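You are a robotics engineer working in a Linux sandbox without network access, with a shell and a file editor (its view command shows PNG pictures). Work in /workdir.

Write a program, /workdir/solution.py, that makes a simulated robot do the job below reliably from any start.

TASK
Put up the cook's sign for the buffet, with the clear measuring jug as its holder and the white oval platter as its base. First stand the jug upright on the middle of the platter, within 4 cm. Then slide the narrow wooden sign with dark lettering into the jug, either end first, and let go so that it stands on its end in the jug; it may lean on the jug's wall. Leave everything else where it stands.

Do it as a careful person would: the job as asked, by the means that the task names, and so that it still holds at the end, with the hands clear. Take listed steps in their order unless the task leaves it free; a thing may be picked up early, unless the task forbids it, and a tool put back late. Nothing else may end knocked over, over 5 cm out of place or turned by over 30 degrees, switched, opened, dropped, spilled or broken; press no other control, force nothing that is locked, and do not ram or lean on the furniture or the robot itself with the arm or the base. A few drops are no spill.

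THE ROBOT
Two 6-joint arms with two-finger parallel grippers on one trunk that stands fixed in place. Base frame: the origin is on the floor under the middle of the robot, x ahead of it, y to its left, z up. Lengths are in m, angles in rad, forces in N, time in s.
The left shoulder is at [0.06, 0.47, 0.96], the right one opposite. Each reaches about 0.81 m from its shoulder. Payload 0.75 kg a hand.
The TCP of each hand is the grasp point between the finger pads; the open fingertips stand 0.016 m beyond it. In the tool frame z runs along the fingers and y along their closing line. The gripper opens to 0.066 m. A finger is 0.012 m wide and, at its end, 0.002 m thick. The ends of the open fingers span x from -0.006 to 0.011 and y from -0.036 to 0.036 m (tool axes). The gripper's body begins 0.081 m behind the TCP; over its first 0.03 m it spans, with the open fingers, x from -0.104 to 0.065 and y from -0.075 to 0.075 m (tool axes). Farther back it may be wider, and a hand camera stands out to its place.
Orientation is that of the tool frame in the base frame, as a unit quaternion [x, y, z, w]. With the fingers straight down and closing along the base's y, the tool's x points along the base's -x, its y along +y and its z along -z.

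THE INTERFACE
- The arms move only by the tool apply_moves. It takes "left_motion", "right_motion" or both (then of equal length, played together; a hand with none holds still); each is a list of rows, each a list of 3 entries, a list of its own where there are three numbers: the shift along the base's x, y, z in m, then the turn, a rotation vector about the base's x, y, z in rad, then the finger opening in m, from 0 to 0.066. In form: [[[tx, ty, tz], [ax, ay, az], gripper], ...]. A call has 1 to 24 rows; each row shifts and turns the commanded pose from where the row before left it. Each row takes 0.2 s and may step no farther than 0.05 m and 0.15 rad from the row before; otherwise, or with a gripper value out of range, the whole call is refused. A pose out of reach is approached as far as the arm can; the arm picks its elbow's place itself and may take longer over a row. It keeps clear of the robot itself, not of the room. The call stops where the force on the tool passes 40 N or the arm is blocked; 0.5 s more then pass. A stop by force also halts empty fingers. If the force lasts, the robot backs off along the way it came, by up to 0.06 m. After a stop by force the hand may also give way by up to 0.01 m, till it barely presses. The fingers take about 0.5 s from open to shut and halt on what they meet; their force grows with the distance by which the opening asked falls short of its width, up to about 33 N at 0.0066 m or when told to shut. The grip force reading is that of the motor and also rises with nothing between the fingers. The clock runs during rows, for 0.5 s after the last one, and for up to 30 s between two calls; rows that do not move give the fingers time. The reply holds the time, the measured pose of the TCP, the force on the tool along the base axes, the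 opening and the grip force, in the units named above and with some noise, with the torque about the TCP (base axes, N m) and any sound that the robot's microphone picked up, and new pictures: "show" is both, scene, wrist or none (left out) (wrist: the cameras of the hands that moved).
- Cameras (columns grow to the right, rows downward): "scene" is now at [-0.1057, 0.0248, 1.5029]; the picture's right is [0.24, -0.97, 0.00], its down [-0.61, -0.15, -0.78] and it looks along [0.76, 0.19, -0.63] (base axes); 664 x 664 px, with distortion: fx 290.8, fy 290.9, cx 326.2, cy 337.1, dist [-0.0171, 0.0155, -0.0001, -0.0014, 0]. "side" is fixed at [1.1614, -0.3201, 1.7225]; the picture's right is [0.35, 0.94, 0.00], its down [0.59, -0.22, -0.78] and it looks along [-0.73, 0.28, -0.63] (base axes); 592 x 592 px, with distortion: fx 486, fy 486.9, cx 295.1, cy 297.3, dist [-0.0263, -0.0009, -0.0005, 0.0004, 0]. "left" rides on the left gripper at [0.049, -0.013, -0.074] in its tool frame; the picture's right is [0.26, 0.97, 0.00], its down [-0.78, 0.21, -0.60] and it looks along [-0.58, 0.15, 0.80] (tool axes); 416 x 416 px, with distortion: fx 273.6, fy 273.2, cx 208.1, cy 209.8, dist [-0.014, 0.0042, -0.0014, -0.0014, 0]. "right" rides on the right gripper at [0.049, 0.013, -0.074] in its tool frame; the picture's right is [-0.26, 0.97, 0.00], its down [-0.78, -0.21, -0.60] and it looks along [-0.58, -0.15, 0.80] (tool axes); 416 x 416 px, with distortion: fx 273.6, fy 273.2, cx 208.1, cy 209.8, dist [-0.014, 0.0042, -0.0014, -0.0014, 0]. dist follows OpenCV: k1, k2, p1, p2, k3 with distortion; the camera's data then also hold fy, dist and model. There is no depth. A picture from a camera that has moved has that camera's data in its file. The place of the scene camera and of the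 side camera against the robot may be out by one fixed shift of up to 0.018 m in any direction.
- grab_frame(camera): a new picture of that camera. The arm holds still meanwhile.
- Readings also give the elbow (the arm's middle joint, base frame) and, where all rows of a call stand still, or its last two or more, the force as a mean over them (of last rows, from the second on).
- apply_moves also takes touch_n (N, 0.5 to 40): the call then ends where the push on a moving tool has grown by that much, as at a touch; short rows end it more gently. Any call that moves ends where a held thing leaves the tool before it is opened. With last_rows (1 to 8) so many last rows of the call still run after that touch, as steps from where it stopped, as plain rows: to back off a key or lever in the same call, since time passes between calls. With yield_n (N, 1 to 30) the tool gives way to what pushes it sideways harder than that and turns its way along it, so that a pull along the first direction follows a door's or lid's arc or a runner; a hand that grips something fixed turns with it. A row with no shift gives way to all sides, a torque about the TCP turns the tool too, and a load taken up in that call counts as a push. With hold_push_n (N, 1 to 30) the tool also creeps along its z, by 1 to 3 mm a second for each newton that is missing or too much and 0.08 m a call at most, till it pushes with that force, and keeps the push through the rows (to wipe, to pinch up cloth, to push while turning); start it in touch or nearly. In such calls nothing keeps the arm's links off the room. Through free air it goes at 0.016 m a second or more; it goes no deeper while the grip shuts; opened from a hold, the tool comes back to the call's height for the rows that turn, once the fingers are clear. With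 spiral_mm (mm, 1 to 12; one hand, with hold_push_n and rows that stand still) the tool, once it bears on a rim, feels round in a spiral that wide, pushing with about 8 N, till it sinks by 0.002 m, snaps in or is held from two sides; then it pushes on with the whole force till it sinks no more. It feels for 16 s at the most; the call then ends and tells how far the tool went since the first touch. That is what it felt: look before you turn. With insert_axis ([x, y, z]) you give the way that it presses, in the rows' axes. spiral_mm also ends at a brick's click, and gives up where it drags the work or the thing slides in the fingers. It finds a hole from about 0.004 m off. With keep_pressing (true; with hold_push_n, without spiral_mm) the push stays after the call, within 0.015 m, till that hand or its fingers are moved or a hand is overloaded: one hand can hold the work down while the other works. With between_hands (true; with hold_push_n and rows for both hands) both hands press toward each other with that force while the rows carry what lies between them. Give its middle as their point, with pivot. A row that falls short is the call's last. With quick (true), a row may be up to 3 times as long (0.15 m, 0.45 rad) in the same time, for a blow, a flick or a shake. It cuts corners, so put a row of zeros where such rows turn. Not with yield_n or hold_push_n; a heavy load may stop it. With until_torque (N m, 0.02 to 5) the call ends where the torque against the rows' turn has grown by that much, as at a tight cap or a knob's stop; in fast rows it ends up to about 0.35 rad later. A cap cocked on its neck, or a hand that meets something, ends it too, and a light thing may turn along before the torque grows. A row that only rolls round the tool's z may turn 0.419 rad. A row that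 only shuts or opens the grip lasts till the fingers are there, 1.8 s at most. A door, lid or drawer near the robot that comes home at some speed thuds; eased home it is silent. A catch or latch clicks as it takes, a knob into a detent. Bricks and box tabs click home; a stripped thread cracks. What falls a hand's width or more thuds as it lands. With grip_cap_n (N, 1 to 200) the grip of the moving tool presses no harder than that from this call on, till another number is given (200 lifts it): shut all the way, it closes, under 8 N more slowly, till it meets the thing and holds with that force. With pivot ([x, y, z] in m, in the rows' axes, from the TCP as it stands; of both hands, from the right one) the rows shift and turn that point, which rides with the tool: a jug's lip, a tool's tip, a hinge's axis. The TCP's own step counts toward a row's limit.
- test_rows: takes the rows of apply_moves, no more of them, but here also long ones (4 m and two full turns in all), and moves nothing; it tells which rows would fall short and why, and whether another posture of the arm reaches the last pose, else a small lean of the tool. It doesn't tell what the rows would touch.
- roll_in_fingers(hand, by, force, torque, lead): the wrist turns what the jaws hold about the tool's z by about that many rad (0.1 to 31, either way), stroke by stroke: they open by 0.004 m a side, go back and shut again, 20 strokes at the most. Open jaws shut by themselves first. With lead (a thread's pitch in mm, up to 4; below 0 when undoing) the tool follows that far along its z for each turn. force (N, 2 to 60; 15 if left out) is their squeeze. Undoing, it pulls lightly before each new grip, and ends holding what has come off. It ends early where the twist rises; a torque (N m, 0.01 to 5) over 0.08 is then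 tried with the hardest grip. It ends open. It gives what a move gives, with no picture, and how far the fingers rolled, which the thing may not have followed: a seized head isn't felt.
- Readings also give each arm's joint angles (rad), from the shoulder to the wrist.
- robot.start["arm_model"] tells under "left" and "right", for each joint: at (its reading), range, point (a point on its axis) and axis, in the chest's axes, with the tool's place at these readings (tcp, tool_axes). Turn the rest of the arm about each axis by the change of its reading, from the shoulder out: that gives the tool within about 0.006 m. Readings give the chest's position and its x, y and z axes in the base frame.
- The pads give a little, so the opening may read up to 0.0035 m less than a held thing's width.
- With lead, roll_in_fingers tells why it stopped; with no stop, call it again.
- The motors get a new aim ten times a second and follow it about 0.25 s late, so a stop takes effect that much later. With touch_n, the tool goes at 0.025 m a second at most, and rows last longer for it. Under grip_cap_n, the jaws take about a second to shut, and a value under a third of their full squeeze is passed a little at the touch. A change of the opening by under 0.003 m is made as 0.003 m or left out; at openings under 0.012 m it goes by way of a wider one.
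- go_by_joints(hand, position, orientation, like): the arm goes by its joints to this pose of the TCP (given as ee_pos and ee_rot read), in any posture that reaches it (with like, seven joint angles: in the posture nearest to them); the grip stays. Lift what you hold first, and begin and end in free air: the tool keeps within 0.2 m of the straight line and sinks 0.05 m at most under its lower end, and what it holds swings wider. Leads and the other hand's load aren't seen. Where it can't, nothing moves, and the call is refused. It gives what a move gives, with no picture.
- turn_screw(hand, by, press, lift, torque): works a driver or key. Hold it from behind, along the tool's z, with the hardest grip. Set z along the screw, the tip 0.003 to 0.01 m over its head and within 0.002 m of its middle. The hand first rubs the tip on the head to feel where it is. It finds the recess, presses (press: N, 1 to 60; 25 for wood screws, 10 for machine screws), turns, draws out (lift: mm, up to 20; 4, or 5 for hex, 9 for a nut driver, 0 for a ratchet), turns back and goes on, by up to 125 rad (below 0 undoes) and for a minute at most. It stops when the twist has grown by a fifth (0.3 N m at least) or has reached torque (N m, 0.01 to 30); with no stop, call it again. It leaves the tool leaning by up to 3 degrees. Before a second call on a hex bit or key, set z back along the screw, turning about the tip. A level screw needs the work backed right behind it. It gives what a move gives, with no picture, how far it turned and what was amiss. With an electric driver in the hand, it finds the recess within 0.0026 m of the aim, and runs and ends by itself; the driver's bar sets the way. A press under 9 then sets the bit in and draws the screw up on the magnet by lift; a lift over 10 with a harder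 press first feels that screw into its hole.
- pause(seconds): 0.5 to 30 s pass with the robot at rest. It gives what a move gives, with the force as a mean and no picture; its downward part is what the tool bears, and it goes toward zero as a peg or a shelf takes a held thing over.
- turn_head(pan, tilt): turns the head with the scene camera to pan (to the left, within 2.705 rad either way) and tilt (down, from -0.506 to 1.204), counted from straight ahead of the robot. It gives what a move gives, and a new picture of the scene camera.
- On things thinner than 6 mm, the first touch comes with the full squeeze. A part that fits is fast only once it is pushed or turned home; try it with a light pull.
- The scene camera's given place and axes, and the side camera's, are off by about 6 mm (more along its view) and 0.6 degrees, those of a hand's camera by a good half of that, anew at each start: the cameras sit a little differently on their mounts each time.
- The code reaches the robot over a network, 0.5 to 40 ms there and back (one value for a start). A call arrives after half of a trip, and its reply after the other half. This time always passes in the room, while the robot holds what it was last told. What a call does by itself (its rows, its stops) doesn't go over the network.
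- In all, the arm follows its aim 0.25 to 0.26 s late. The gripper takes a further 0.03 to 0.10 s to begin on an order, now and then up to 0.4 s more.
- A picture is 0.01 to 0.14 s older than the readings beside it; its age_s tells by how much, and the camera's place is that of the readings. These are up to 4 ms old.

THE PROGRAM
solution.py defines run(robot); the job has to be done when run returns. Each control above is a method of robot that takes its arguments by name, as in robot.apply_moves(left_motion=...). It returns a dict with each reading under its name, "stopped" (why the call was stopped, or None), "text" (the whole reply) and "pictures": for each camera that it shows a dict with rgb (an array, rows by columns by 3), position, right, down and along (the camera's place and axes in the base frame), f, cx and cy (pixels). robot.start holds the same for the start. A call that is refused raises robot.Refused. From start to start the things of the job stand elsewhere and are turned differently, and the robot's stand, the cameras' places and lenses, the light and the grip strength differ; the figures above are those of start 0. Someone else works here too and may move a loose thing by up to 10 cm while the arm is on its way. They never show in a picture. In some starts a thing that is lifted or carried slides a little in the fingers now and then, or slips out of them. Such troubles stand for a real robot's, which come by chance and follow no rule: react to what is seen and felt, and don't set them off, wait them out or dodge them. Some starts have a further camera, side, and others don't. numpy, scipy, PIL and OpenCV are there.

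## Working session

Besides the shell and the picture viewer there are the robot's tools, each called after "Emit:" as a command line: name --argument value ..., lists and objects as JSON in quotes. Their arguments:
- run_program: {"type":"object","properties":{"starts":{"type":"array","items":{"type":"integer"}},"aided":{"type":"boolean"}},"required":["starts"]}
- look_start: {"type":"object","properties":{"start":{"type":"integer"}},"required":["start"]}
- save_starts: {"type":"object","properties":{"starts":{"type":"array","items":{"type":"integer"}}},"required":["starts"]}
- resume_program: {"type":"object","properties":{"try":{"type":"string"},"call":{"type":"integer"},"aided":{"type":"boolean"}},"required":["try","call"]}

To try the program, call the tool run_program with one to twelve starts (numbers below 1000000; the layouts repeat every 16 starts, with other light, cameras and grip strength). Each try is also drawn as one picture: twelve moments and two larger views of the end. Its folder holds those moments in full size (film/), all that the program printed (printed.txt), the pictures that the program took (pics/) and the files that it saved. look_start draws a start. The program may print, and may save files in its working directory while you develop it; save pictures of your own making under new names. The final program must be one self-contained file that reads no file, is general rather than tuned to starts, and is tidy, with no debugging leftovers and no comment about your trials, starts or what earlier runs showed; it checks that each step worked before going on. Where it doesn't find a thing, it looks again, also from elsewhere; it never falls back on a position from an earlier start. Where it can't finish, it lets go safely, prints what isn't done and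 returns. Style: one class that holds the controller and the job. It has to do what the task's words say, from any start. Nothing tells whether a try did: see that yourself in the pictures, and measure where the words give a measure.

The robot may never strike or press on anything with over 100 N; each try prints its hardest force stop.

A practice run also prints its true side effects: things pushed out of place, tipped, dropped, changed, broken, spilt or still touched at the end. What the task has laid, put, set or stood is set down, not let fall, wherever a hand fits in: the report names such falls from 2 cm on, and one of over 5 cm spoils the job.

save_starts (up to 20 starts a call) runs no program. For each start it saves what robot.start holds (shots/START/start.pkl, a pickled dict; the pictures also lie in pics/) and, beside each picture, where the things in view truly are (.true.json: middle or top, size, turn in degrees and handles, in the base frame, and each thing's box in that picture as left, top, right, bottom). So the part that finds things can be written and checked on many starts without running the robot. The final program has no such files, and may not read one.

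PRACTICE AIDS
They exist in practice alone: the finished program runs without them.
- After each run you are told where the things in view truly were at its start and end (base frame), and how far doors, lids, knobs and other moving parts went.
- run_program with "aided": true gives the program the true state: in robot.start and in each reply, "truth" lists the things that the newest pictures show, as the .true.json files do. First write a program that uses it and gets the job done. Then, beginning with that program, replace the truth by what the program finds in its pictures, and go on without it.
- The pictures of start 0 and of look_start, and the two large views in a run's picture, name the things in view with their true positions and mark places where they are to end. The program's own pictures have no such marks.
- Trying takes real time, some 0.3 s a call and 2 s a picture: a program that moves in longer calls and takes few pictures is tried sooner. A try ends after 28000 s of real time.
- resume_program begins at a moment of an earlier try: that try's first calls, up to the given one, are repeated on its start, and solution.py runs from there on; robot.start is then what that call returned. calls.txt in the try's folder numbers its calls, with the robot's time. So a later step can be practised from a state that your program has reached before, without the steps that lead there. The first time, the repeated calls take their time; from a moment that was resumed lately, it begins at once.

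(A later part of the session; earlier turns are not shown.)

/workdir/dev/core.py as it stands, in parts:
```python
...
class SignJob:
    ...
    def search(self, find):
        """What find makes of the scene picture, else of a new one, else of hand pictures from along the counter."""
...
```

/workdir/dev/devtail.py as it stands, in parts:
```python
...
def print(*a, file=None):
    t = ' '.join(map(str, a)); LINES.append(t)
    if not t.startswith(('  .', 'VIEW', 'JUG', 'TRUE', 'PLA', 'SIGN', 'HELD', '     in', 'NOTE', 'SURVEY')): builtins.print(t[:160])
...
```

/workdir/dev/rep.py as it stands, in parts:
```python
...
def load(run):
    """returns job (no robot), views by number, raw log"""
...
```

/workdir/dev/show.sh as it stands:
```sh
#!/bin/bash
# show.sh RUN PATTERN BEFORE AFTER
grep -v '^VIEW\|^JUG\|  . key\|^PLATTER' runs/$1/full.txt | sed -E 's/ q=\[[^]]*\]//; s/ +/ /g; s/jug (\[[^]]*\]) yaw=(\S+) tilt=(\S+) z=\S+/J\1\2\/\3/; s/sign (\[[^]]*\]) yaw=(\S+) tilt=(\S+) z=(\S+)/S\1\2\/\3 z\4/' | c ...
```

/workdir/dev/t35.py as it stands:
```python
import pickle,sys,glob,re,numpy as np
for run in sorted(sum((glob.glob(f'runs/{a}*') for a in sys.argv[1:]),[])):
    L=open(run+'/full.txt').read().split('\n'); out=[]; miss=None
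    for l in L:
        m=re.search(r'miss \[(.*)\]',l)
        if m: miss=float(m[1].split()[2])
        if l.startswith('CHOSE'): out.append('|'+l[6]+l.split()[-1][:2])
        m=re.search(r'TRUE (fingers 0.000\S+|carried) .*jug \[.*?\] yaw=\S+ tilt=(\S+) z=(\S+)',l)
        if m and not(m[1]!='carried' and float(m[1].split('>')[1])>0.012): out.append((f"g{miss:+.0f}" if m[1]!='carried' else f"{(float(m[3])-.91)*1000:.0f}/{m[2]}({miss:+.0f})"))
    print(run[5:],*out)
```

Emit:
run_program --starts '[115,119,122,128,116,117,126,127]' --aided true

```text
start 115: the program ran to its end; ended at 176 s after 128 calls; force stops 0; side effects: none; picture: runs/016_start115/film.png
truly, at the start (base frame, m): measuring jug middle [0.47, -0.159, 0.982], turned -131.0 degrees; serving platter middle [0.68, 0.285, 0.924], turned -86.0 degrees; wooden sign middle [0.448, 0.137, 0.932], turned 93.0 degrees
truly, at the end (base frame, m): measuring jug middle [0.666, 0.271, 0.989], turned -70.0 degrees; serving platter middle [0.68, 0.285, 0.924], turned -86.0 degrees; wooden sign middle [0.662, 0.284, 1.005], turned -68.0 degrees
truly, parts that move: dial turns from 0 (shut) to 355 (open) degrees: 0 at the start, 0 to 0 on the way, 0 at the end; top linen unit drawer slides from 0 (shut) to 495 (open) mm: 0 at the start, 0 to 0 on the way, 0 at the end; tongs lock ring slides from 0 (shut) to 13 (open) mm: -0 at the start, -0 to -0 on the way, -0 at the end; second linen unit drawer slides from 0 (shut) to 495 (open) mm: 0 at the start, 0 to 0 on the way, 0 at the end; pan unit drawer slides from 0 (shut) to 495 (open) mm: 0 at the start, 0 to 0 on the way, 0 at the end; heat dial turns from 0 (shut) to 220 (open) degrees: 40 at the start, 40 to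 40 on the way, 40 at the end
CHOSE right [ 0.46 -0.04  0.91] 27
Trouble: the jug is no longer where it was
CHOSE right [ 0.46 -0.04  0.91] 27
CHOSE left [0.666 0.28  0.916] 35
Done.
cpu 30.413893533

start 119: the program ran to its end; ended at 169 s after 124 calls; force stops 0; side effects: none; picture: runs/016_start119/film.png
truly, at the start (base frame, m): measuring jug middle [0.574, 0.002, 0.982], turned 42.0 degrees; serving platter middle [0.604, 0.323, 0.924], turned 81.0 degrees; wooden sign middle [0.381, 0.374, 0.932], turned 81.0 degrees; dial middle [0.67, -0.41, 0.958], turned to 0.0 degrees (shut 0.0, open 355.0); kitchen timer middle [0.67, -0.41, 0.927], turned -105.0 degrees
truly, at the end (base frame, m): measuring jug middle [0.612, 0.326, 0.989], turned 39.0 degrees; serving platter middle [0.604, 0.323, 0.924], turned 81.0 degrees; wooden sign middle [0.596, 0.316, 1.005], turned 52.0 degrees; dial middle [0.67, -0.41, 0.958], turned to 0.0 degrees (shut 0.0, open 355.0); kitchen timer middle [0.67, -0.41, 0.927], turned -105.0 degrees
truly, parts that move: dial turns from 0 (shut) to 355 (open) degrees: 0 at the start, 0 to 0 on the way, 0 at the end; ketchup bottle flip lid turns from 0 (shut) to 150 (open) degrees: -0 at the start, -0 to -0 on the way, -0 at the end; top linen unit drawer slides from 0 (shut) to 495 (open) mm: 0 at the start, 0 to 0 on the way, 0 at the end; tongs lock ring slides from 0 (shut) to 13 (open) mm: -0 at the start, -0 to -0 on the way, -0 at the end; pan unit drawer slides from 0 (shut) to 495 (open) mm: 0 at the start, 0 to 0 on the way, 0 at the end; heat dial turns from 0 (shut) to 220 (open) degrees: 40 at the start, 40 to 40 on the way, 40 at the end; second linen unit drawer slides from 0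 (shut) to 495 (open) mm: 0 at the start, 0 to 0 on the way, 0 at the end
CHOSE left pull 3.480224285759881 [ 0.326 -0.909 -0.259]
CHOSE left [0.596 0.332 0.916] 27
CHOSE left [0.596 0.332 0.916] 27
Done.
cpu 29.103940994000002

start 122: the program ran to its end; ended at 193 s after 135 calls; force stops 0; side effects: none; picture: runs/016_start122/film.png
truly, at the start (base frame, m): measuring jug middle [0.422, -0.227, 0.982], turned -121.0 degrees; serving platter middle [0.639, 0.208, 0.924], turned -91.0 degrees; wooden sign middle [0.475, 0.119, 0.932], turned 84.0 degrees; dial middle [0.67, -0.51, 0.958], turned to 0.0 degrees (shut 0.0, open 355.0); kitchen timer middle [0.67, -0.51, 0.927], turned -105.0 degrees
truly, at the end (base frame, m): measuring jug middle [0.636, 0.197, 0.989], turned -76.0 degrees; serving platter middle [0.639, 0.208, 0.924], turned -91.0 degrees; wooden sign middle [0.631, 0.208, 1.005], turned -84.0 degrees; dial middle [0.67, -0.51, 0.958], turned to 0.0 degrees (shut 0.0, open 355.0); kitchen timer middle [0.67, -0.51, 0.927], turned -105.0 degrees
truly, parts that move: dial turns from 0 (shut) to 355 (open) degrees: 0 at the start, 0 to 0 on the way, 0 at the end; top linen unit drawer slides from 0 (shut) to 495 (open) mm: 0 at the start, 0 to 0 on the way, 0 at the end; pan unit drawer slides from 0 (shut) to 495 (open) mm: 0 at the start, 0 to 0 on the way, 0 at the end; tongs lock ring slides from 0 (shut) to 13 (open) mm: -0 at the start, -0 to -0 on the way, -0 at the end; heat dial turns from 0 (shut) to 220 (open) degrees: 40 at the start, 40 to 40 on the way, 40 at the end
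CHOSE right [ 0.4  -0.03  0.91] 27
CHOSE left [0.4  0.3  0.91] 31
CHOSE left [0.628 0.208 0.916] 35
Done.
cpu 34.502370861

start 128: the program ran to its end; ended at 170 s after 122 calls; force stops 0; side effects: none; picture: runs/016_start128/film.png
truly, at the start (base frame, m): measuring jug middle [0.527, -0.018, 0.982], turned -97.0 degrees; serving platter middle [0.62, 0.32, 0.924], turned -90.0 degrees; wooden sign middle [0.429, 0.228, 0.932], turned 113.0 degrees; dial middle [0.67, -0.41, 0.958], turned to 0.0 degrees (shut 0.0, open 355.0); kitchen timer middle [0.67, -0.41, 0.927], turned -105.0 degrees
truly, at the end (base frame, m): measuring jug middle [0.639, 0.301, 0.989], turned -56.0 degrees; serving platter middle [0.62, 0.32, 0.924], turned -90.0 degrees; wooden sign middle [0.623, 0.311, 1.005], turned -89.0 degrees; dial middle [0.67, -0.41, 0.958], turned to 0.0 degrees (shut 0.0, open 355.0); kitchen timer middle [0.67, -0.41, 0.927], turned -105.0 degrees
truly, parts that move: dial turns from 0 (shut) to 355 (open) degrees: 0 at the start, 0 to 0 on the way, 0 at the end; tongs lock ring slides from 0 (shut) to 13 (open) mm: -0 at the start, -0 to -0 on the way, -0 at the end; pan unit drawer slides from 0 (shut) to 495 (open) mm: 0 at the start, 0 to 0 on the way, 0 at the end; top linen unit drawer slides from 0 (shut) to 495 (open) mm: 0 at the start, 0 to 0 on the way, 0 at the end; ketchup bottle flip lid turns from 0 (shut) to 150 (open) degrees: -0 at the start, -0 to -0 on the way, -0 at the end; heat dial turns from 0 (shut) to 220 (open) degrees: 40 at the start, 40 to 40 on the way, 40 at the end
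CHOSE right [0.4  0.02 0.91] 40
CHOSE left [0.62  0.324 0.916] 27
Done.
cpu 32.930263651000004

start 116: the program ran to its end; ended at 177 s after 132 calls; force stops 0; side effects: none; picture: runs/016_start116/film.png
truly, at the start (base frame, m): measuring jug middle [0.55, -0.008, 0.982], turned 66.0 degrees; serving platter middle [0.551, 0.352, 0.924], turned 100.0 degrees; wooden sign middle [0.359, 0.186, 0.932], turned 89.0 degrees; dial middle [0.62, -0.46, 0.958], turned to 0.0 degrees (shut 0.0, open 355.0); kitchen timer middle [0.62, -0.46, 0.927], turned -105.0 degrees
truly, at the end (base frame, m): measuring jug middle [0.555, 0.356, 0.989], turned 112.0 degrees; serving platter middle [0.551, 0.352, 0.924], turned 99.0 degrees; wooden sign middle [0.427, 0.233, 0.92], turned 104.0 degrees; dial middle [0.62, -0.46, 0.958], turned to 0.0 degrees (shut 0.0, open 355.0); kitchen timer middle [0.62, -0.46, 0.927], turned -105.0 degrees
truly, parts that move: dial turns from 0 (shut) to 355 (open) degrees: 0 at the start, 0 to 0 on the way, 0 at the end; ketchup bottle flip lid turns from 0 (shut) to 150 (open) degrees: -0 at the start, -0 to -0 on the way, -0 at the end; top linen unit drawer slides from 0 (shut) to 495 (open) mm: 0 at the start, 0 to 0 on the way, 0 at the end; tongs lock ring slides from 0 (shut) to 13 (open) mm: -0 at the start, -0 to -0 on the way, -0 at the end; heat dial turns from 0 (shut) to 220 (open) degrees: 40 at the start, 40 to 40 on the way, 40 at the end; pan unit drawer slides from 0 (shut) to 495 (open) mm: 0 at the start, 0 to 0 on the way, 0 at the end
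CHOSE right [ 0.36 -0.01  0.91] 40
CHOSE left [0.556 0.352 0.916] 27
Trouble: the sign has slid in the fingers
Trouble: the sign lies where the hand can't take it
Trouble: the sign lies where the hand can't take it
Trouble: the sign lies where the hand can't take it
Not done: the sign does not stand in the jug
cpu 36.042434927

start 117: the program ran to its end; ended at 185 s after 137 calls; force stops 0; side effects: none; picture: runs/016_start117/film.png
truly, at the start (base frame, m): measuring jug middle [0.406, -0.117, 0.982], turned -117.0 degrees; serving platter middle [0.578, 0.336, 0.924], turned 97.0 degrees; wooden sign middle [0.358, 0.196, 0.932], turned -62.0 degrees; dial middle [0.62, -0.46, 0.958], turned to 0.0 degrees (shut 0.0, open 355.0); kitchen timer middle [0.62, -0.46, 0.927], turned -105.0 degrees
truly, at the end (base frame, m): measuring jug middle [0.582, 0.329, 0.989], turned -65.0 degrees; serving platter middle [0.578, 0.336, 0.924], turned 97.0 degrees; wooden sign middle [0.572, 0.338, 1.005], turned 99.0 degrees; dial middle [0.62, -0.46, 0.958], turned to 0.0 degrees (shut 0.0, open 355.0); kitchen timer middle [0.62, -0.46, 0.927], turned -105.0 degrees
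truly, parts that move: dial turns from 0 (shut) to 355 (open) degrees: 0 at the start, 0 to 0 on the way, 0 at the end; top linen unit drawer slides from 0 (shut) to 495 (open) mm: 0 at the start, 0 to 0 on the way, 0 at the end; tongs lock ring slides from 0 (shut) to 13 (open) mm: -0 at the start, -0 to -0 on the way, -0 at the end; pan unit drawer slides from 0 (shut) to 495 (open) mm: 0 at the start, 0 to 0 on the way, 0 at the end; heat dial turns from 0 (shut) to 220 (open) degrees: 40 at the start, 40 to 40 on the way, 40 at the end
CHOSE right [ 0.35 -0.02  0.91] 27
CHOSE left [0.572 0.344 0.916] 27
CHOSE left [0.572 0.34  0.916] 27
Done.
cpu 29.6504434

start 126: the program ran to its end; ended at 189 s after 132 calls; force stops 0; side effects: none; picture: runs/016_start126/film.png
truly, at the start (base frame, m): measuring jug middle [0.458, -0.131, 0.982], turned -175.0 degrees; serving platter middle [0.57, 0.17, 0.924], turned -90.0 degrees; wooden sign middle [0.373, 0.195, 0.932], turned -104.0 degrees; dial middle [0.62, -0.56, 0.958], turned to 0.0 degrees (shut 0.0, open 355.0); kitchen timer middle [0.62, -0.56, 0.927], turned -105.0 degrees; sauce bowl middle [0.64, -0.35, 0.933], turned -90.0 degrees; green tomato slice middle [0.65, 0.609, 0.92], turned 98.0 degrees
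truly, at the end (base frame, m): measuring jug middle [0.565, 0.17, 0.989], turned -160.0 degrees; serving platter middle [0.57, 0.17, 0.924], turned -90.0 degrees; wooden sign middle [0.578, 0.176, 1.005], turned 13.0 degrees; dial middle [0.62, -0.56, 0.958], turned to 0.0 degrees (shut 0.0, open 355.0); kitchen timer middle [0.62, -0.56, 0.927], turned -105.0 degrees; sauce bowl middle [0.64, -0.35, 0.933], turned -90.0 degrees; green tomato slice middle [0.65, 0.609, 0.92], turned 98.0 degrees
truly, parts that move: dial turns from 0 (shut) to 355 (open) degrees: 0 at the start, 0 to 0 on the way, 0 at the end; top linen unit drawer slides from 0 (shut) to 495 (open) mm: 0 at the start, 0 to 0 on the way, 0 at the end; ketchup bottle flip lid turns from 0 (shut) to 150 (open) degrees: -0 at the start, -0 to -0 on the way, -0 at the end; tongs lock ring slides from 0 (shut) to 13 (open) mm: -0 at the start, -0 to -0 on the way, -0 at the end; pan unit drawer slides from 0 (shut) to 495 (open) mm: 0 at the start, 0 to 0 on the way, 0 at the end; second linen unit drawer slides from 0 (shut) to 495 (open) mm: 0 at the start, 0 to 0 on the way, 0 at the end; heat dial turns from 0 (shut) to 220 (open) degrees: 40 at the start, 40 to 40 on the way, 40 at the end
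CHOSE right [ 0.36 -0.01  0.91] 27
Trouble: the jug is no longer where it was
CHOSE right [ 0.35 -0.02  0.91] 27
CHOSE left [0.572 0.168 0.916] 27
Done.
cpu 44.982201905000004

start 127: the program ran to its end; ended at 269 s after 183 calls; force stops 0; side effects: none; picture: runs/016_start127/film.png
truly, at the start (base frame, m): measuring jug middle [0.382, -0.151, 0.982], turned 107.0 degrees; serving platter middle [0.555, 0.303, 0.924], turned -92.0 degrees; wooden sign middle [0.312, 0.176, 0.932], turned -70.0 degrees; dial middle [0.57, -0.51, 0.958], turned to 0.0 degrees (shut 0.0, open 355.0); kitchen timer middle [0.57, -0.51, 0.927], turned -105.0 degrees; sauce bowl middle [0.59, -0.3, 0.933], turned -90.0 degrees; sauce spoon middle [0.61, -0.4, 0.919], turned 3.0 degrees; green tomato slice middle [0.6, 0.659, 0.92], turned 98.0 degrees; pan unit drawer middle [0.506, 0.37, 0.786], slid to 0.0 (shut 0.0, open 0.495)
truly, at the end (base frame, m): measuring jug middle [0.558, 0.302, 0.989], turned 130.0 degrees; serving platter middle [0.555, 0.303, 0.924], turned -92.0 degrees; wooden sign middle [0.551, 0.29, 1.005], turned -21.0 degrees; dial middle [0.57, -0.51, 0.958], turned to 0.0 degrees (shut 0.0, open 355.0); kitchen timer middle [0.57, -0.51, 0.927], turned -105.0 degrees; sauce bowl middle [0.59, -0.3, 0.933], turned -90.0 degrees; sauce spoon middle [0.61, -0.4, 0.919], turned 3.0 degrees; green tomato slice middle [0.6, 0.659, 0.92], turned 98.0 degrees; pan unit drawer middle [0.506, 0.37, 0.786], slid to 0.0 (shut 0.0, open 0.495)
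truly, parts that move: dial turns from 0 (shut) to 355 (open) degrees: 0 at the start, 0 to 0 on the way, 0 at the end; pan unit drawer slides from 0 (shut) to 495 (open) mm: 0 at the start, 0 to 0 on the way, 0 at the end; ketchup bottle flip lid turns from 0 (shut) to 150 (open) degrees: -0 at the start, -0 to -0 on the way, -0 at the end; top linen unit drawer slides from 0 (shut) to 495 (open) mm: 0 at the start, 0 to 0 on the way, 0 at the end; tongs lock ring slides from 0 (shut) to 13 (open) mm: -0 at the start, -0 to -0 on the way, -0 at the end; heat dial turns from 0 (shut) to 220 (open) degrees: 40 at the start, 40 to 40 on the way, 40 at the end
CHOSE right [ 0.33 -0.03  0.91] 27
Trouble: the jug is no longer where it was
CHOSE right [ 0.33 -0.03  0.91] 27
CHOSE left [0.556 0.312 0.916] 27
CHOSE left [0.556 0.308 0.916] 27
Trouble: the sign has slid in the fingers
Done.
cpu 61.570240733
```

```bash
cd /workdir && python3 dev/t35.py 016; dev/show.sh 016_start116 "PLAN grip" 3 48
```

```text
016_start115 |r27 |r27 g-1 14/3(-1) |l35 g-1 5/1(-8) 45/1(-6) 48/1(-4) 30/1(-4)
016_start116 |r40 g-2 13/5(-1) |l27 g-2 11/1(-6) 48/2(-6) 46/2(-2) 29/2(-4)
016_start117 |r27 g-2 13/2(-3) |l27 g-2 0/7(-5) 39/7(-3) 33/7(-4) 21/8(+1) |l27 g-1 29/1(-5)
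016_start119 |l-0 g-2 |l27 g-2 2/6(-9) 34/10(-8) 30/11(-2) 14/10(-6) |l27 g-0 25/0(-7)
016_start122 |r27 g-1 15/1(-2) |l31 g-2 22/3(+5) |l35 g-0 26/1(-2) 49/0(-4) 35/0(-6) 22/1(-8)
016_start126 |r27 |r27 g-2 16/1(-2) |l27 g-2 11/1(-8) 51/1(-5) 45/1(-2) 27/1(-5)
016_start127 |r27 |r27 g-1 16/2(-2) |l27 g-2 -16/13(-3) 20/14(-4) 11/17(+0) -13/17(-4) |l27 g-0 29/1(-4)
016_start128 |r40 g-1 7/1(-5) |l27 g-2 3/5(-3) 38/6(-6) 40/6(-1) 15/6(-6)
NOTE look offset=0.015 stands=False t=93.7
 . 77 go_by left t=97.0 p=[0.3219,0.223,1.1331] F=[9.7,-9.2,8.4] o=0.0656 
SIGN [71, 78] at=[0.363 0.185 0.932] d=[ 0.027 1. -0.001] up=[-0.001 0.003 1. ] ov=[0.95 0.96] err=[ 3.9 -1.3 0.3] yaw=88.0 tilt=0
PLAN grip cost=0.00 end=1 tilt=35 open=0.066
 . 79 go_by left t=100.1 p=[0.3661,0.3132,1.0653] F=[0.2,-0.9,4.3] o=0.0656 
 . 80 apply left t=101.6 p=[0.3665,0.2892,1.0069] F=[1.6,1.7,5.6] o=0.0656 
 . miss [-0.3 -0.3 -1.2] 0.3
SIGN [71, 78, 81] at=[0.362 0.185 0.933] d=[0.025 1. 0.003] up=[0.003 0.007 1. ] ov=[0.95 0.96 0.96] err=[ 3.5 -1.3 0.6] yaw=88.0 tilt=0
 . 82 apply left t=105.2 p=[0.3652,0.2666,0.9846] F=[0.1,1.3,7.0] o=0.0656 
 . miss [-1.2 0.2 -1.6] 0.2
SIGN [71, 78, 81, 83] at=[0.362 0.185 0.933] d=[0.026 1. 0.004] up=[0.004 0.008 1. ] ov=[0.95 0.96 0.96 0.98] err=[ 3.5 -1.2 0.8] yaw=88.0 tilt=0
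 . 84 apply left t=110.1 p=[0.3667,0.2554,0.9443] F=[1.9,0.9,6.5] o=0.0656 
 . miss [-0.5 0. -0.7] 0.0
TRUE before fingers 84 0.0656 0.0656 J[0.555, 0.356, 0.989]112.0/0 S[0.359, 0.186, 0.932]88.0/0 z0.91
 . 85 apply left t=111.8 p=[0.3667,0.2555,0.9434] F=[-3.3,2.8,4.7] o=0.0192 
TRUE fingers 0.000->0.0192 85 0.0192 0.0656 J[0.555, 0.356, 0.989]112.0/0 S[0.359, 0.186, 0.933]88.0/0 z0.91
 . 86 apply left t=114.5 p=[0.4117,0.2961,0.9901] F=[0.9,-0.2,-8.6] o=0.0208 
 . miss [ 0.6 1.2 -4. ] 0.7
HELD [] at=[0.408 0.229 0.95 ] d=[-0.033 -0.977 -0.213] up=[-0.213 -0.019 0.977] ov=[0.9 0.9] err=[ 8.3 -0.5 1.3] yaw=84.0 tilt=12
 in hand [-55.3 0. 41.6] -> [-37. 0.6 63.2] angle [55. 43.3] nominal err=[ 8.1 -3.3 29.4]
Trouble: the sign has slid in the fingers
 . 89 apply left t=115.6 p=[0.4127,0.2952,1.0184] F=[1.8,0.1,-8.9] o=0.0192 
 . miss [ 2.4 0.2 14.6] 2.5
TRUE before set_down 89 0.0192 0.0656 J[0.555, 0.356, 0.989]112.0/0 S[0.408, 0.228, 0.973]89.0/8 z0.939
 . 90 apply left t=118.1 p=[0.4124,0.2946,1.0098] F=[8.1,-1.0,3.6] o=0.0192 {'hold_push_n': 3,'insert_axis': [0,0,-1]} 
TRUE before fingers 90 0.0192 0.0656 J[0.555, 0.356, 0.989]112.0/0 S[0.408, 0.227, 0.965]89.0/8 z0.932
 . 91 apply left t=119.7 p=[0.4123,0.2937,1.0103] F=[5.4,-0.9,1.7] o=0.0451 
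TRUE fingers 0.045->0.0451 91 0.0451 0.0656 J[0.555, 0.356, 0.989]112.0/0 S[0.427, 0.233, 0.92]104.0/90 z0.91
TRUE before fingers 91 0.0451 0.0656 J[0.555, 0.356, 0.989]112.0/0 S[0.427, 0.233, 0.92]104.0/90 z0.91
 . 92 apply left t=121.0 p=[0.4123,0.2937,1.0102] F=[5.2,-0.6,1.6] o=0.0451 
TRUE fingers 0.045->0.0451 92 0.0451 0.0656 J[0.555, 0.356, 0.989]112.0/0 S[0.427, 0.233, 0.92]104.0/90 z0.91
 . 93 apply left t=122.3 p=[0.4116,0.3354,1.0741] F=[2.9,-1.2,-8.2] o=0.0451 
 . miss [2.5 1.7 6.8] 1.5
 . 94 go_by left t=123.6 p=[0.3603,0.3999,1.1078] F=[1.4,-1.2,-8.3] o=0.0451 
 . 95 go_by left t=125.0 p=[0.2996,0.4704,1.1609] F=[4.2,0.2,-6.0] o=0.0451 
TRUE before fingers 95 0.0451 0.0656 J[0.555, 0.356, 0.989]112.0/0 S[0.427, 0.233, 0.92]104.0/90 z0.91
 . 96 apply left t=126.5 p=[0.2983,0.4711,1.162] F=[1.8,-0.4,-7.6] o=0.0659 
TRUE fingers 0.066->0.0659 96 0.0659 0.0656 J[0.555, 0.356, 0.989]112.0/0 S[0.427, 0.233, 0.92]104.0/90 z0.91
SIGN [97] at=[0.42 0.227 0.933] d=[-0.227 0.974 0.001] up=[0.001 0.001 1. ] ov=[0.93] err=[-6.6 -5.8 12.6] yaw=104.0 tilt=90
 . 98 go_by left t=129.1 p=[0.4122,0.4284,1.1844] F=[-11.4,2.8,-10.0] o=0.0659 
 . 99 go_by left t=130.9 p=[0.5112,0.3531,1.1936] F=[-16.0,4.9,-11.5] o=0.0659 
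 . 101 go_by left t=132.4 p=[0.5041,0.336,1.1888] F=[-15.3,8.5,-14.2] o=0.0659 
SURVEY left [0.562 0.341] [100, 102] [0.563 0.341] yaw=111 err=[ 1.9 -1.4] -1
SIGN standing [97, 100, 102] None None
SIGN [97] at=[0.42 0.227 0.933] d=[-0.227 0.974 0.001] up=[0.001 0.001 1. ] ov=[0.93] err=[-6.6 -5.8 12.6] yaw=104.0 tilt=90
NOTE look offset=0.013 stands=False t=132.4
 . 103 go_by left t=135.7 p=[0.3753,0.2588,1.1348] F=[11.0,-8.5,8.0] o=0.0659 
SIGN [97, 104] at=[0.43 0.231 0.922] d=[-0.244 0.97 0.01 ] up=[0.01 1. 0. ] ov=[0.91 0.97] err=[ 3.2 -1.6 2.3] yaw=104.0 tilt=90
Trouble: the sign lies where the hand can't take it
TRUE before fingers 104 0.0659 0.0656 J[0.555, 0.356, 0.989]112.0/0 S[0.427, 0.233, 0.92]104.0/90 z0.91
 . 105 apply left t=138.5 p=[0.3743,0.2584,1.1336] F=[9.2,-6.8,7.4] o=0.0659 
TRUE fingers 0.066->0.0659 105 0.0659 0.0656 J[0.555, 0.356, 0.989]112.0/0 S[0.427, 0.233, 0.92]104.0/90 z0.91
```

View /workdir/runs/016_start116/film.png

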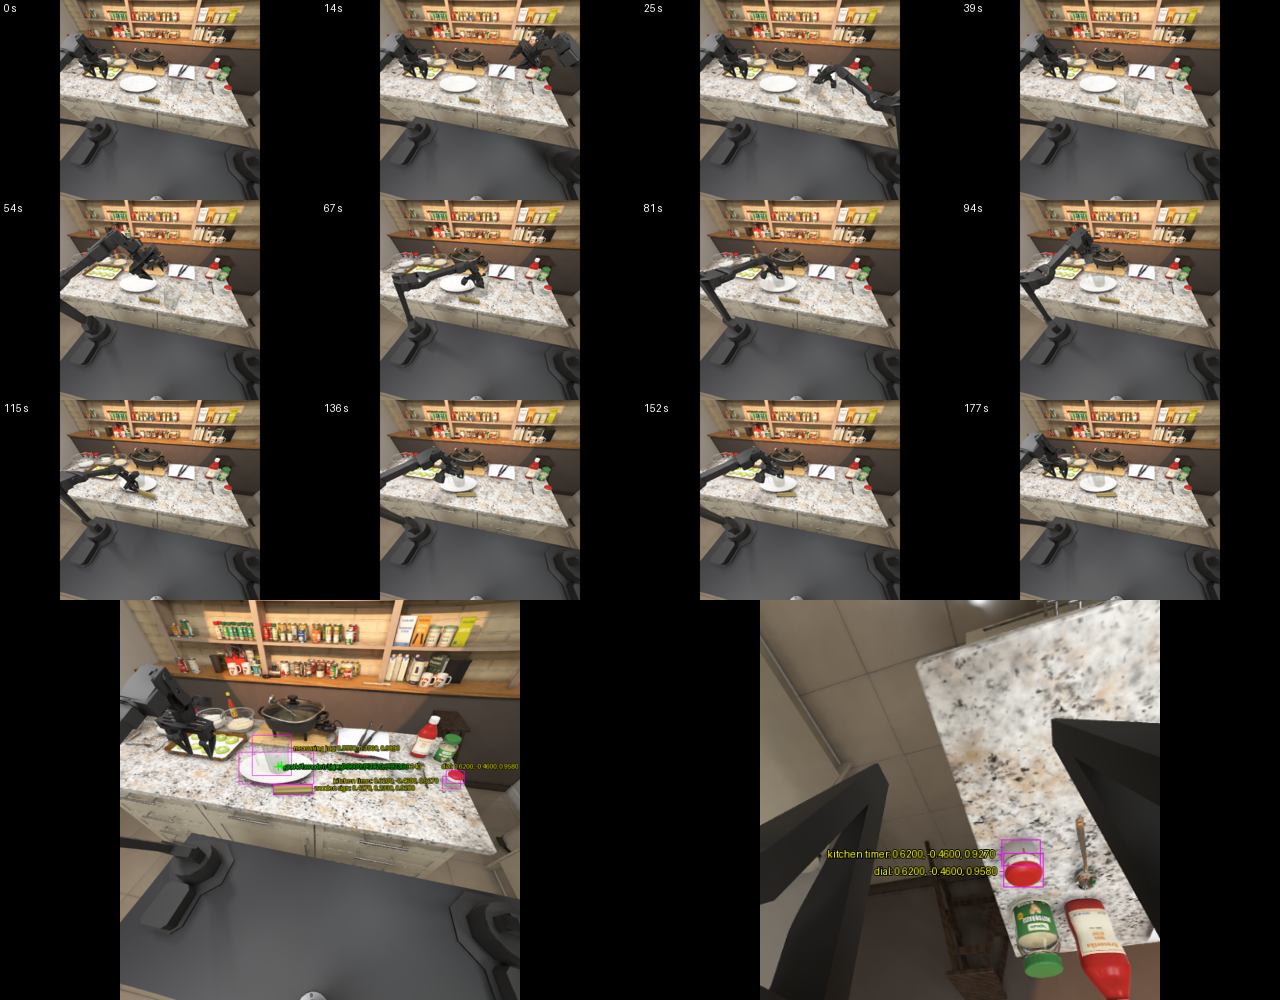

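```bash
cd /workdir && dev/show.sh 016_start127 "CHOSE left" 0 42 | grep -v "^PLAN\|NOTE" | cut -c1-130; echo; dev/show.sh 016_start119 "CHOSE left \[" 0 26 | grep -v "^PLAN\|NOTE" | cut -c1-130; grep -h "NOTE look\|in hand" runs/016_start1{17,19,27}/full.txt | cut -c1-130
```

```text
CHOSE left [0.556 0.312 0.916] 27
 . 50 go_by left t=73.6 p=[0.2645,0.0276,1.2045] F=[5.9,-19.8,14.5] o=0.0659 
 . 51 go_by left t=75.3 p=[0.2568,0.0519,1.2257] F=[3.6,-9.1,3.9] o=0.0659 
 . 52 go_by left t=76.9 p=[0.2427,0.0784,1.2519] F=[4.8,-13.6,13.7] o=0.0659 
 . 53 go_by left t=78.5 p=[0.2267,0.1028,1.2756] F=[5.2,-11.3,13.3] o=0.0659 
 . 54 go_by left t=79.7 p=[0.273,0.0314,1.1149] F=[-3.2,7.9,-1.6] o=0.0659 
 . 56 apply left t=81.5 p=[0.2719,-0.0094,1.087] F=[-7.5,15.3,-6.2] o=0.0659 
 . miss [ 1.5 -0.1 -1.6] 0.6
 . 58 apply left t=83.2 p=[0.2712,-0.034,1.0314] F=[2.3,-1.5,6.7] o=0.0659 
 . miss [ 0.3 -0.9 -2. ] 0.2
TRUE before fingers 58 0.0659 0.0658 J[0.323, -0.007, 0.982]115.0/0 S[0.312, 0.176, 0.932]-70.0/0 z0.91
 . 59 apply left t=84.9 p=[0.2711,-0.035,1.0289] F=[-5.0,8.7,0.5] o=0.0055 
TRUE fingers 0.000->0.0055 59 0.0055 0.0658 J[0.324, -0.015, 0.984]106.0/2 S[0.312, 0.176, 0.932]-70.0/0 z0.91
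 . 60 apply left t=86.3 p=[0.2711,-0.0324,1.0468] F=[5.2,-11.1,-2.4] o=0.0053 
 . miss [ 0.4 0.8 -2.6] 0.8
 . 61 apply left t=88.6 p=[0.3981,0.0573,1.0462] F=[14.0,-14.8,4.4] o=0.0034 
 . miss [ 0.9 0.6 -3.2] 0.4
TRUE carried 61 0.0034 0.0658 J[0.446, 0.075, 0.989]117.0/13 S[0.312, 0.176, 0.932]-70.0/0 z0.91
 . 64 apply left t=90.7 p=[0.3969,0.0575,1.0879] F=[-9.7,11.8,-12.2] o=0.0034 
 . miss [0. 1. 0.5] 0.4
 . 65 apply left t=92.5 p=[0.446,0.1269,1.0831] F=[8.7,-7.9,-0.5] o=0.0034 
 . miss [ 0.8 -0.1 -4.3] 0.3
TRUE carried 65 0.0034 0.0658 J[0.491, 0.151, 1.025]126.0/14 S[0.312, 0.176, 0.932]-70.0/0 z0.91
 . 68 apply left t=93.6 p=[0.4456,0.1274,1.0859] F=[0.6,0.0,-9.8] o=0.0034 
 . miss [ 0.4 0.4 -1.5] 0.4
 . 69 apply left t=95.1 p=[0.4971,0.1971,1.0793] F=[17.1,-9.2,6.2] o=0.0027 
 . miss [-0.6 -0.2 0.4] 0.4
TRUE carried 69 0.0027 0.0658 J[0.54, 0.224, 1.02]134.0/17 S[0.312, 0.176, 0.932]-70.0/0 z0.91
 . 72 apply left t=96.2 p=[0.4985,0.1977,1.0783] F=[17.6,-7.3,5.6] o=0.0027 
 . miss [ 0.8 0.4 -0.6] 0.5
 . 73 apply left t=97.6 p=[0.5265,0.2614,1.0615] F=[20.4,-6.9,4.5] o=0.0025 
 . miss [ 0.3 0.5 -3.9] 0.4
TRUE carried 73 0.0025 0.0658 J[0.567, 0.29, 0.997]142.0/17 S[0.312, 0.176, 0.932]-70.0/0 z0.91
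 . 76 apply left t=98.8 p=[0.5262,0.2622,1.0599] F=[18.4,-5.5,6.1] o=0.0024 
 . miss [-0. 1.2 4.5] 0.4
TRUE before set_down 76 0.0024 0.0658 J[0.567, 0.291, 0.996]142.0/18 S[0.312, 0.176, 0.932]-70.0/0 z0.91
 . 77 apply left t=101.3 p=[0.5245,0.2615,1.0587] F=[15.0,-4.1,10.0] o=0.0024 {'hold_push_n': 3,'insert_axis': [0,0,-1]} 
TRUE before fingers 77 0.0024 0.0658 J[0.566, 0.291, 0.996]142.0/18 S[0.312, 0.176, 0.932]-70.0/0 z0.91
 . 78 apply left t=102.8 p=[0.5247,0.261,1.0567] F=[7.5,-3.4,1.6] o=0.0452 
TRUE fingers 0.045->0.0452 78 0.0452 0.0658 J[0.573, 0.27, 0.991]139.0/4 S[0.312, 0.176, 0.932]-70.0/0 z0.91
 . 79 apply left t=104.8 p=[0.4855,0.312,1.1218] F=[15.8,-5.5,6.0] o=0.0452 
 . miss [ 1. 2.8 -2.8] 0.6

CHOSE left [0.596 0.332 0.916] 27
 . 29 go_by left t=42.4 p=[0.4138,0.1137,1.1128] F=[1.9,-3.4,5.8] o=0.066 
 . 31 apply left t=44.3 p=[0.4532,0.12,1.08] F=[2.8,-3.9,8.8] o=0.066 
 . miss [ 0.2 -0.8 -2.5] 0.4
 . 33 apply left t=45.9 p=[0.4766,0.1252,1.0248] F=[2.4,-4.1,7.6] o=0.066 
 . miss [-0.1 0.8 -2.5] 0.6
TRUE before fingers 33 0.066 0.066 J[0.488, 0.073, 0.982]33.0/0 S[0.381, 0.374, 0.932]81.0/0 z0.91
 . 34 apply left t=47.6 p=[0.4776,0.1252,1.0215] F=[4.8,-6.3,9.2] o=0.0062 
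TRUE fingers 0.000->0.0062 34 0.0062 0.066 J[0.49, 0.076, 0.983]34.0/1 S[0.381, 0.374, 0.932]81.0/0 z0.91
 . 35 apply left t=48.8 p=[0.4766,0.125,1.0408] F=[-12.2,13.8,-11.5] o=0.0062 
 . miss [-0.1 0.8 -2.4] 0.5
 . 36 apply left t=49.8 p=[0.4971,0.1511,1.0343] F=[22.1,-21.2,6.2] o=0.0044 
 . miss [-0.5 -1.3 -9. ] 0.8
TRUE carried 36 0.0044 0.066 J[0.517, 0.105, 0.994]39.0/6 S[0.381, 0.374, 0.932]81.0/0 z0.91
 . 39 apply left t=51.8 p=[0.497,0.1519,1.076] F=[-21.2,19.4,-14.4] o=0.0032 
 . miss [-0.7 0. -5.3] 0.9
 . 40 apply left t=53.4 p=[0.5369,0.2268,1.0738] F=[24.7,-16.6,9.1] o=0.0032 
 . miss [-0.3 -1.4 -7.6] 0.9
TRUE carried 40 0.0032 0.066 J[0.564, 0.183, 1.034]43.0/10 S[0.381, 0.374, 0.932]81.0/0 z0.91
 . 43 apply left t=54.5 p=[0.5372,0.2291,1.077] F=[-0.6,-0.1,-11.1] o=0.0032 
 . miss [-0. 0.9 -4.4] 0.9
 . 44 apply left t=56.0 p=[0.5753,0.3062,1.0696] F=[27.2,-12.5,8.6] o=0.0032 
 . miss [-1.3 -0.5 -2.5] 0.4
TRUE carried 44 0.0032 0.066 J[0.606, 0.264, 1.03]46.0/11 S[0.381, 0.374, 0.932]81.0/0 z0.91
 . 47 apply left t=57.3 p=[0.5751,0.3077,1.0722] F=[-13.5,5.5,-12.1] o=0.0031 
 . miss [-1.5 1. 0.2] 0.2
NOTE look offset=0.487 stands=False t=7.3
NOTE look offset=0.429 stands=False t=42.5
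NOTE look offset=0.028 stands=False t=87.2
NOTE look offset=0.009 stands=False t=122.0
     in hand [-54.9   0.   42.3] -> [-52.4  -0.2  47.1] angle [55.  50.4] nominal err=[-5.1  3.5  5.2]
     in hand [-52.4  -0.2  47.1] -> [-49.7   0.2  50. ] angle [50.4 47. ] nominal err=[-5.7  3.8 -0.9]
     in hand [-49.7   0.2  50. ] -> [-51.5   0.3  46.2] angle [47.  49.8] nominal err=[-2.   4.9  0.1]
NOTE look offset=0.008 stands=True t=179.7
NOTE look offset=0.335 stands=False t=9.8
NOTE look offset=0.287 stands=False t=39.7
NOTE look offset=0.038 stands=False t=76.8
NOTE look offset=0.008 stands=False t=107.6
     in hand [-52.8   0.   40.7] -> [-52.8  -0.1  40.8] angle [55.  54.2] nominal err=[-7.8 10.1  0.7]
     in hand [-52.8  -0.1  40.8] -> [-46.9  -0.3  45.9] angle [54.2 47.2] nominal err=[-14.2   8.2  -0.5]
     in hand [-46.9  -0.3  45.9] -> [-50.8  -0.1  45.4] angle [47.2 49.6] nominal err=[-7.2 10.1  4.9]
NOTE look offset=0.008 stands=True t=163.5
NOTE look offset=0.503 stands=False t=7.5
NOTE look offset=0.469 stands=False t=31.4
NOTE look offset=0.400 stands=False t=69.6
NOTE look offset=0.046 stands=False t=131.1
NOTE look offset=0.015 stands=False t=163.6
     in hand [-54.9   0.   41.3] -> [-36.3  -0.3  67.9] angle [55.  54.6] nominal err=[ 0.7  5.4 33.2]
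NOTE look offset=0.015 stands=False t=206.0
     in hand [-50.7   0.   47.6] -> [-50.4  -0.6  48.3] angle [55.  54.7] nominal err=[-1.6  5.5  1.8]
     in hand [-50.4  -0.6  48.3] -> [-48.8  -0.8  49.8] angle [54.7 53.1] nominal err=[-1.4  5.4  2.2]
     in hand [-48.8  -0.8  49.8] -> [-44.9  -1.   53.7] angle [53.1 49.2] nominal err=[1.1 6.5 1.8]
NOTE look offset=0.016 stands=True t=263.7
```

```bash
cd /workdir && cat > dev/t36.py <<'E'
import sys,glob,re,pickle,numpy as np
for run in sorted(sum((glob.glob(f'runs/{a}*') for a in sys.argv[1:]),[])):
    L=open(run+'/full.txt').read().split('\n'); out=[]
    log=[e for e in pickle.load(open(run+'/log.pkl','rb')) if e[0]=='apply_moves']
    gf=max(max(e[2]['left_grasp_force'],e[2]['right_grasp_force']) for e in log)
    hand='left'; ask=''
    for l in L:
        m=re.search(r'PLAN jug (\w+) .*askew=(\d+)',l)
        if m and (m[1]=='left' and not ask or m[1]=='right'): ask=m[2] if m[1]=='left' else ask
        if l.startswith('CHOSE'): hand=l.split()[1]; out.append('|'+l[6]+l.split()[-1][:2]+f'a{ask}'*(hand=='left')); ask=''
        m=re.search(r'TRUE (fingers 0.000\S+|carried) \d+ (\S+) (\S+) .*jug \[.*?\] yaw=\S+ tilt=(\S+) z=(\S+)',l)
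        if m:
            o=float(m[2 if hand=='left' else 3])*1000
            if o<12: out.append(f"{o:.1f}/{m[4]}")
        m=re.search(r'angle \[\s*(\S+)\s+(\S+?)\s*\]',l)
        if m: out.append('s'+m[2][:2])
    print(run[5:].replace('_start',':'),f'F{gf:.0f}',*out)
E
python3 dev/t36.py 013 014 015 016
```

```text
013:100 F26 |r40 8.1/2 6.1/7 |l27a16 9.0/7 8.7/6 8.7/6 8.7/6 8.7/6 s54 s54 s54
013:101 F32 |r27 5.8/3 5.6/5 |l27a9 6.6/2 5.8/3 5.8/3 5.8/4 5.8/4 s54 s54 s53
013:102 F30 |r27 5.5/2 5.2/2 |l27a17 5.7/1 5.7/1 5.2/3 5.2/2 5.2/3 s54 s50 s49
013:103 F34 |r50 8.0/0 3.4/2 |l27a10 5.5/2 5.3/1 5.3/2 5.3/2 5.3/1 s53 s52 s55
013:96 F28 |l45a22 |l62a24 6.2/1 5.7/2
013:97 F34 |l27a7 6.9/1 6.9/1 6.9/1 6.9/1 6.9/1 s55 s54 s55
013:98 F30 |r31 7.0/2 5.3/7 |l27a0 4.8/3 4.5/2 4.5/3 4.5/2 s56 s53 s54
013:99 F34 |r27 7.0/1 5.8/5 |l35a20 5.8/1 5.5/1 5.0/3 5.0/3 4.8/4 4.8/4 s55 s52 s52
014:100 F25 |l-0a26 |r31 6.1/2 5.2/5 |l27a8 6.7/1 6.4/1 |l27a11 6.1/1 5.8/3 5.8/3 5.8/3 s55 s52 s54
014:103 F34 |l-0a46 9.1/1 |l27a14 6.2/3 6.2/2 6.2/2 6.2/3 5.4/6 s54 s53 s55
014:104 F24 |l-0a29 |l35a17 7.1/2 6.3/2 6.3/3 6.3/2 6.3/3 s54 s53 s55
014:96 F28 |r-0 |l27a13 4.3/3 4.3/1 4.3/1 4.3/2 4.3/2 s53 s54 s55
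015:105 F34 |r27 6.5/1 6.3/1 |l27a12 6.3/2 3.6/11 3.6/10 3.0/12 2.7/16 |l27a16 6.3/1 6.3/1 s53 s53
015:106 F31 |r27 5.6/2 5.5/1 |l27a1 6.2/1 3.2/5 |l35a16 6.9/1 6.8/1 5.9/3 5.9/3 5.9/3 s55
015:107 F25 |r27 5.9/1 5.3/4 |l27a3 4.7/2 4.5/1 4.5/1 4.5/1 s54 s54 s49 s49
015:108 F34 |r27 |r27 6.1/1 4.0/6 |l27a14 7.0/1 7.0/1 7.0/1 7.0/1 7.0/1 s50 s46 s47
015:109 F25 |r27 6.3/2 6.0/2 |l27a10 6.3/2 6.0/2 6.0/2 6.0/1 s55 s55 s52 s52
015:110 F28 |r27 |r27 4.8/3 3.1/8 |l27a17 6.0/2 6.0/2 6.7/10 5.5/3 5.3/1 s56 s55 s55 s57 s54 s56 s57
015:111 F26 |r27 6.5/3 6.5/2 |l27a20 |r27 5.7/1 5.7/1 |l27a21 5.7/3 3.9/9 3.9/9 3.9/9 3.9/9 s53 s54 s48 s45
015:113 F29 |l27a8 6.6/1 5.5/2 5.1/4 4.3/7 4.3/7 s54 s56 s53 s54
016:115 F30 |r27 |r27 5.9/3 5.6/3 |l35a17 5.9/1 5.9/1 5.9/1 5.9/1 5.9/1 s55 s54 s55
016:116 F29 |r40 7.3/1 5.7/5 |l27a17 5.7/2 5.7/1 5.7/2 5.7/2 5.7/2 s43
016:117 F34 |r27 6.7/2 6.3/2 |l27a6 6.7/1 4.6/7 4.6/7 4.6/7 4.6/8 |l27a13 6.1/1 6.1/1 s50 s47 s49
016:119 F27 |l-0a45 10.6/2 |l27a26 6.2/1 4.4/6 3.2/10 3.2/11 3.1/10 |l27a24 5.7/1 5.7/0 s54 s47 s49
016:122 F34 |r27 5.9/2 5.7/1 |l31a13 7.3/1 6.5/3 |l35a13 5.9/2 5.7/1 5.7/0 5.7/0 5.7/1 s55 s55 s56
016:126 F30 |r27 |r27 6.0/1 6.0/1 |l27a16 6.2/2 6.2/1 6.2/1 6.2/1 6.2/1 s55 s55 s57
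016:127 F28 |r27 |r27 5.0/3 4.8/2 |l27a24 5.5/2 3.4/13 3.4/14 2.7/17 2.5/17 |l27a11 5.6/2 5.5/1 s54 s54 s53 s49
016:128 F34 |r40 6.6/2 6.2/1 |l27a0 4.3/3 2.7/5 2.7/6 2.7/6 2.7/6 s48 s47 s49
```

```bash
cd /workdir && for r in 117 119 128; do grep -n "fingers 0.000->0.00[0-9]* " runs/016_start$r/full.txt | cut -c1-60; done; sed -n 33,37p runs/016_start119/calls.txt | cut -c1-200
python3 - <<'E'
import pickle,json
out={}
for r in (117,119,128):
    log=[e for e in pickle.load(open(f'runs/016_start{r}/log.pkl','rb')) if e[0] not in('view','find_jug','start')]
    for i,e in enumerate(log):
        if e[0]=='apply_moves' and 'left_motion' in e[1] and e[1]['left_motion'][0][2]==0 and e[2]['left_opening']<0.009:
            print(r,i+1,[len(x[1].get('left_motion',[])) for x in log[i:i+3]]); out[r]=[x[1]['left_motion'] for x in log[i+1:i+3]]; break
json.dump(out,open('dev/exp_rows.json','w'))
import numpy as np
np.set_printoptions(precision=1,suppress=True)
for r in out: print(r, [np.array([x[0] for x in m]).T*1000 for m in out[r]])
E
```

```text
36:TRUE fingers 0.000->0.0067 15 0.0659 0.0067  jug [0.406, 
88:TRUE fingers 0.000->0.0067 42 0.0067 0.0659  jug [0.349, 
161:TRUE fingers 0.000->0.0061 81 0.0061 0.0659  jug [0.592,
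80:TRUE fingers 0.000->0.0062 34 0.0062 0.066  jug [0.49, 0.
151:TRUE fingers 0.000->0.0057 70 0.0057 0.066  jug [0.624, 
65:TRUE fingers 0.000->0.0066 29 0.0659 0.0066  jug [0.531, 
117:TRUE fingers 0.000->0.0043 56 0.0043 0.0659  jug [0.405,
33 45.9 s apply_moves
34 47.6 s apply_moves
35 48.8 s apply_moves
36 49.8 s apply_moves
37 49.8 s grab_frame
117 42 [4, 3, 11]
119 34 [4, 3, 2]
128 56 [4, 3, 8]
117 [array([[ 1.1,  0.2,  0.7],
       [ 1.5,  2.1,  1.2],
       [22.8, 13. ,  6.9]]), array([[ 19.7,  16.1,  15.1,  14.9,  13.2,  11.7,  11.9,  11.9,  11.2,
         10.5,   9.9],
       [  1.2,   5.6,   7.1,   8.6,  11.2,  13.1,  12.3,  12.2,  12.8,
         13.3,  13.7],
       [-16.4,  -2.7,   0.2,   0. ,  -0.3,   7.3,   6.9,  -0.1,  -0.1,
         -0.1,  -0.1]])]
119 [array([[-1.4, -0.8, -0.5],
       [-2.1, -0. , -0.2],
       [15.9,  9.5,  7.2]]), array([[ 9.4, 10.2],
       [17.1, 14.1],
       [ 5.2,  0. ]])]
128 [array([[ 2.3,  0.8,  1. ],
       [ 0.8,  0.8,  0.5],
       [10.4,  6.7,  5. ]]), array([[17.1, 18.7, 17.9, 16.9, 15.8, 14.2, 12.7, 11.7],
       [-3.5,  0.2,  2.5,  5. ,  7.2,  9. , 10.3, 12.3],
       [ 2.5, -0.1, -0. ,  0. ,  0. ,  0.1,  0.2, -0.1]])]
```

```bash
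cd /workdir && python3 - <<'E'
import json
rows=json.load(open('dev/exp_rows.json'))
src='''
import numpy as np
ROWS=%r
def run(robot):
    o=robot.start['left_opening']; key='117' if o>0.0065 else '119' if o>0.0055 else '128'
    lift,leg=ROWS[key]
    def go(tag,rows):
        r=robot.apply_moves(left_motion=rows); j=[t for t in r['truth'] if t['name']=='measuring jug'][0]
        print(tag,r['left_ee_pos'],r['left_opening'],r['left_grasp_force'],j['centre'],j['yaw'],j['tilt'])
    Z=[[0,0,0],[0,0,0],0.0]
    go('lift',lift); go('more',[[[0,0,0.008],[0,0,0],0.0]]*3); go('wait',[Z]*10); go('leg',leg); go('wait',[Z]*10)
    go('back',[[[-x for x in a],[-x for x in b],0.0] for a,b,_ in leg[::-1]]); go('leg',leg)
''' % rows
open('solution.py','w').write(src)
E
```

```text
(no output)
```

Emit:
resume_program --try "016_start119" --call 34 --aided true

```text
start 119: the program ran to its end; ended at 58 s after 7 calls; force stops 0; side effects: measuring jug is still touched; picture: runs/017_start119/film.png
truly, at the start (base frame, m): measuring jug middle [0.574, 0.002, 0.982], turned 42.0 degrees; serving platter middle [0.604, 0.323, 0.924], turned 81.0 degrees; wooden sign middle [0.381, 0.374, 0.932], turned 81.0 degrees; dial middle [0.67, -0.41, 0.958], turned to 0.0 degrees (shut 0.0, open 355.0); kitchen timer middle [0.67, -0.41, 0.927], turned -105.0 degrees
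truly, at the end (base frame, m): measuring jug middle [0.524, 0.106, 1.021], turned 41.0 degrees; serving platter middle [0.604, 0.323, 0.924], turned 81.0 degrees; wooden sign middle [0.381, 0.374, 0.932], turned 81.0 degrees; tongs lock ring middle [0.823, 0.026, 0.929], slid to -0.0 (shut 0.0, open 0.013); top linen unit drawer middle [0.605, -0.134, 0.78], slid to 0.0 (shut 0.0, open 0.495); sauce bowl middle [0.69, -0.2, 0.933], turned -90.0 degrees; dial middle [0.67, -0.41, 0.958], turned to 0.0 degrees (shut 0.0, open 355.0); pan unit drawer middle [0.606, 0.47, 0.786], slid to 0.0 (shut 0.0, open 0.495); kitchen timer middle [0.67, -0.41, 0.927], turned -105.0 degrees
truly, parts that move: dial turns from 0 (shut) to 355 (open) degrees: 0 at the start, 0 to 0 on the way, 0 at the end; ketchup bottle flip lid turns from 0 (shut) to 150 (open) degrees: -0 at the start, -0 to -0 on the way, -0 at the end; top linen unit drawer slides from 0 (shut) to 495 (open) mm: 0 at the start, 0 to 0 on the way, 0 at the end; tongs lock ring slides from 0 (shut) to 13 (open) mm: -0 at the start, -0 to -0 on the way, -0 at the end; pan unit drawer slides from 0 (shut) to 495 (open) mm: 0 at the start, 0 to 0 on the way, 0 at the end; heat dial turns from 0 (shut) to 220 (open) degrees: 40 at the start, 40 to 40 on the way, 40 at the end; second linen unit drawer slides from 0 (shut) to 495 (open) mm: 0 at the start, 0 to 0 on the way, 0 at the end
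lift [0.4762, 0.1245, 1.0403] 0.0062 26.8 [0.489, 0.076, 1.002] 34.0 1
more [0.476, 0.125, 1.0721] 0.0043 27.2 [0.496, 0.079, 1.033] 38.0 7
wait [0.4762, 0.1245, 1.0726] 0.0043 27.0 [0.497, 0.078, 1.033] 38.0 7
leg [0.4982, 0.1496, 1.0594] 0.0032 27.2 [0.524, 0.105, 1.02] 41.0 11
wait [0.4979, 0.15, 1.0586] 0.0031 27.1 [0.524, 0.105, 1.019] 41.0 11
back [0.4761, 0.124, 1.0676] 0.0031 26.9 [0.502, 0.078, 1.029] 40.0 12
leg [0.4985, 0.1507, 1.0609] 0.0031 26.6 [0.524, 0.106, 1.021] 41.0 11
```

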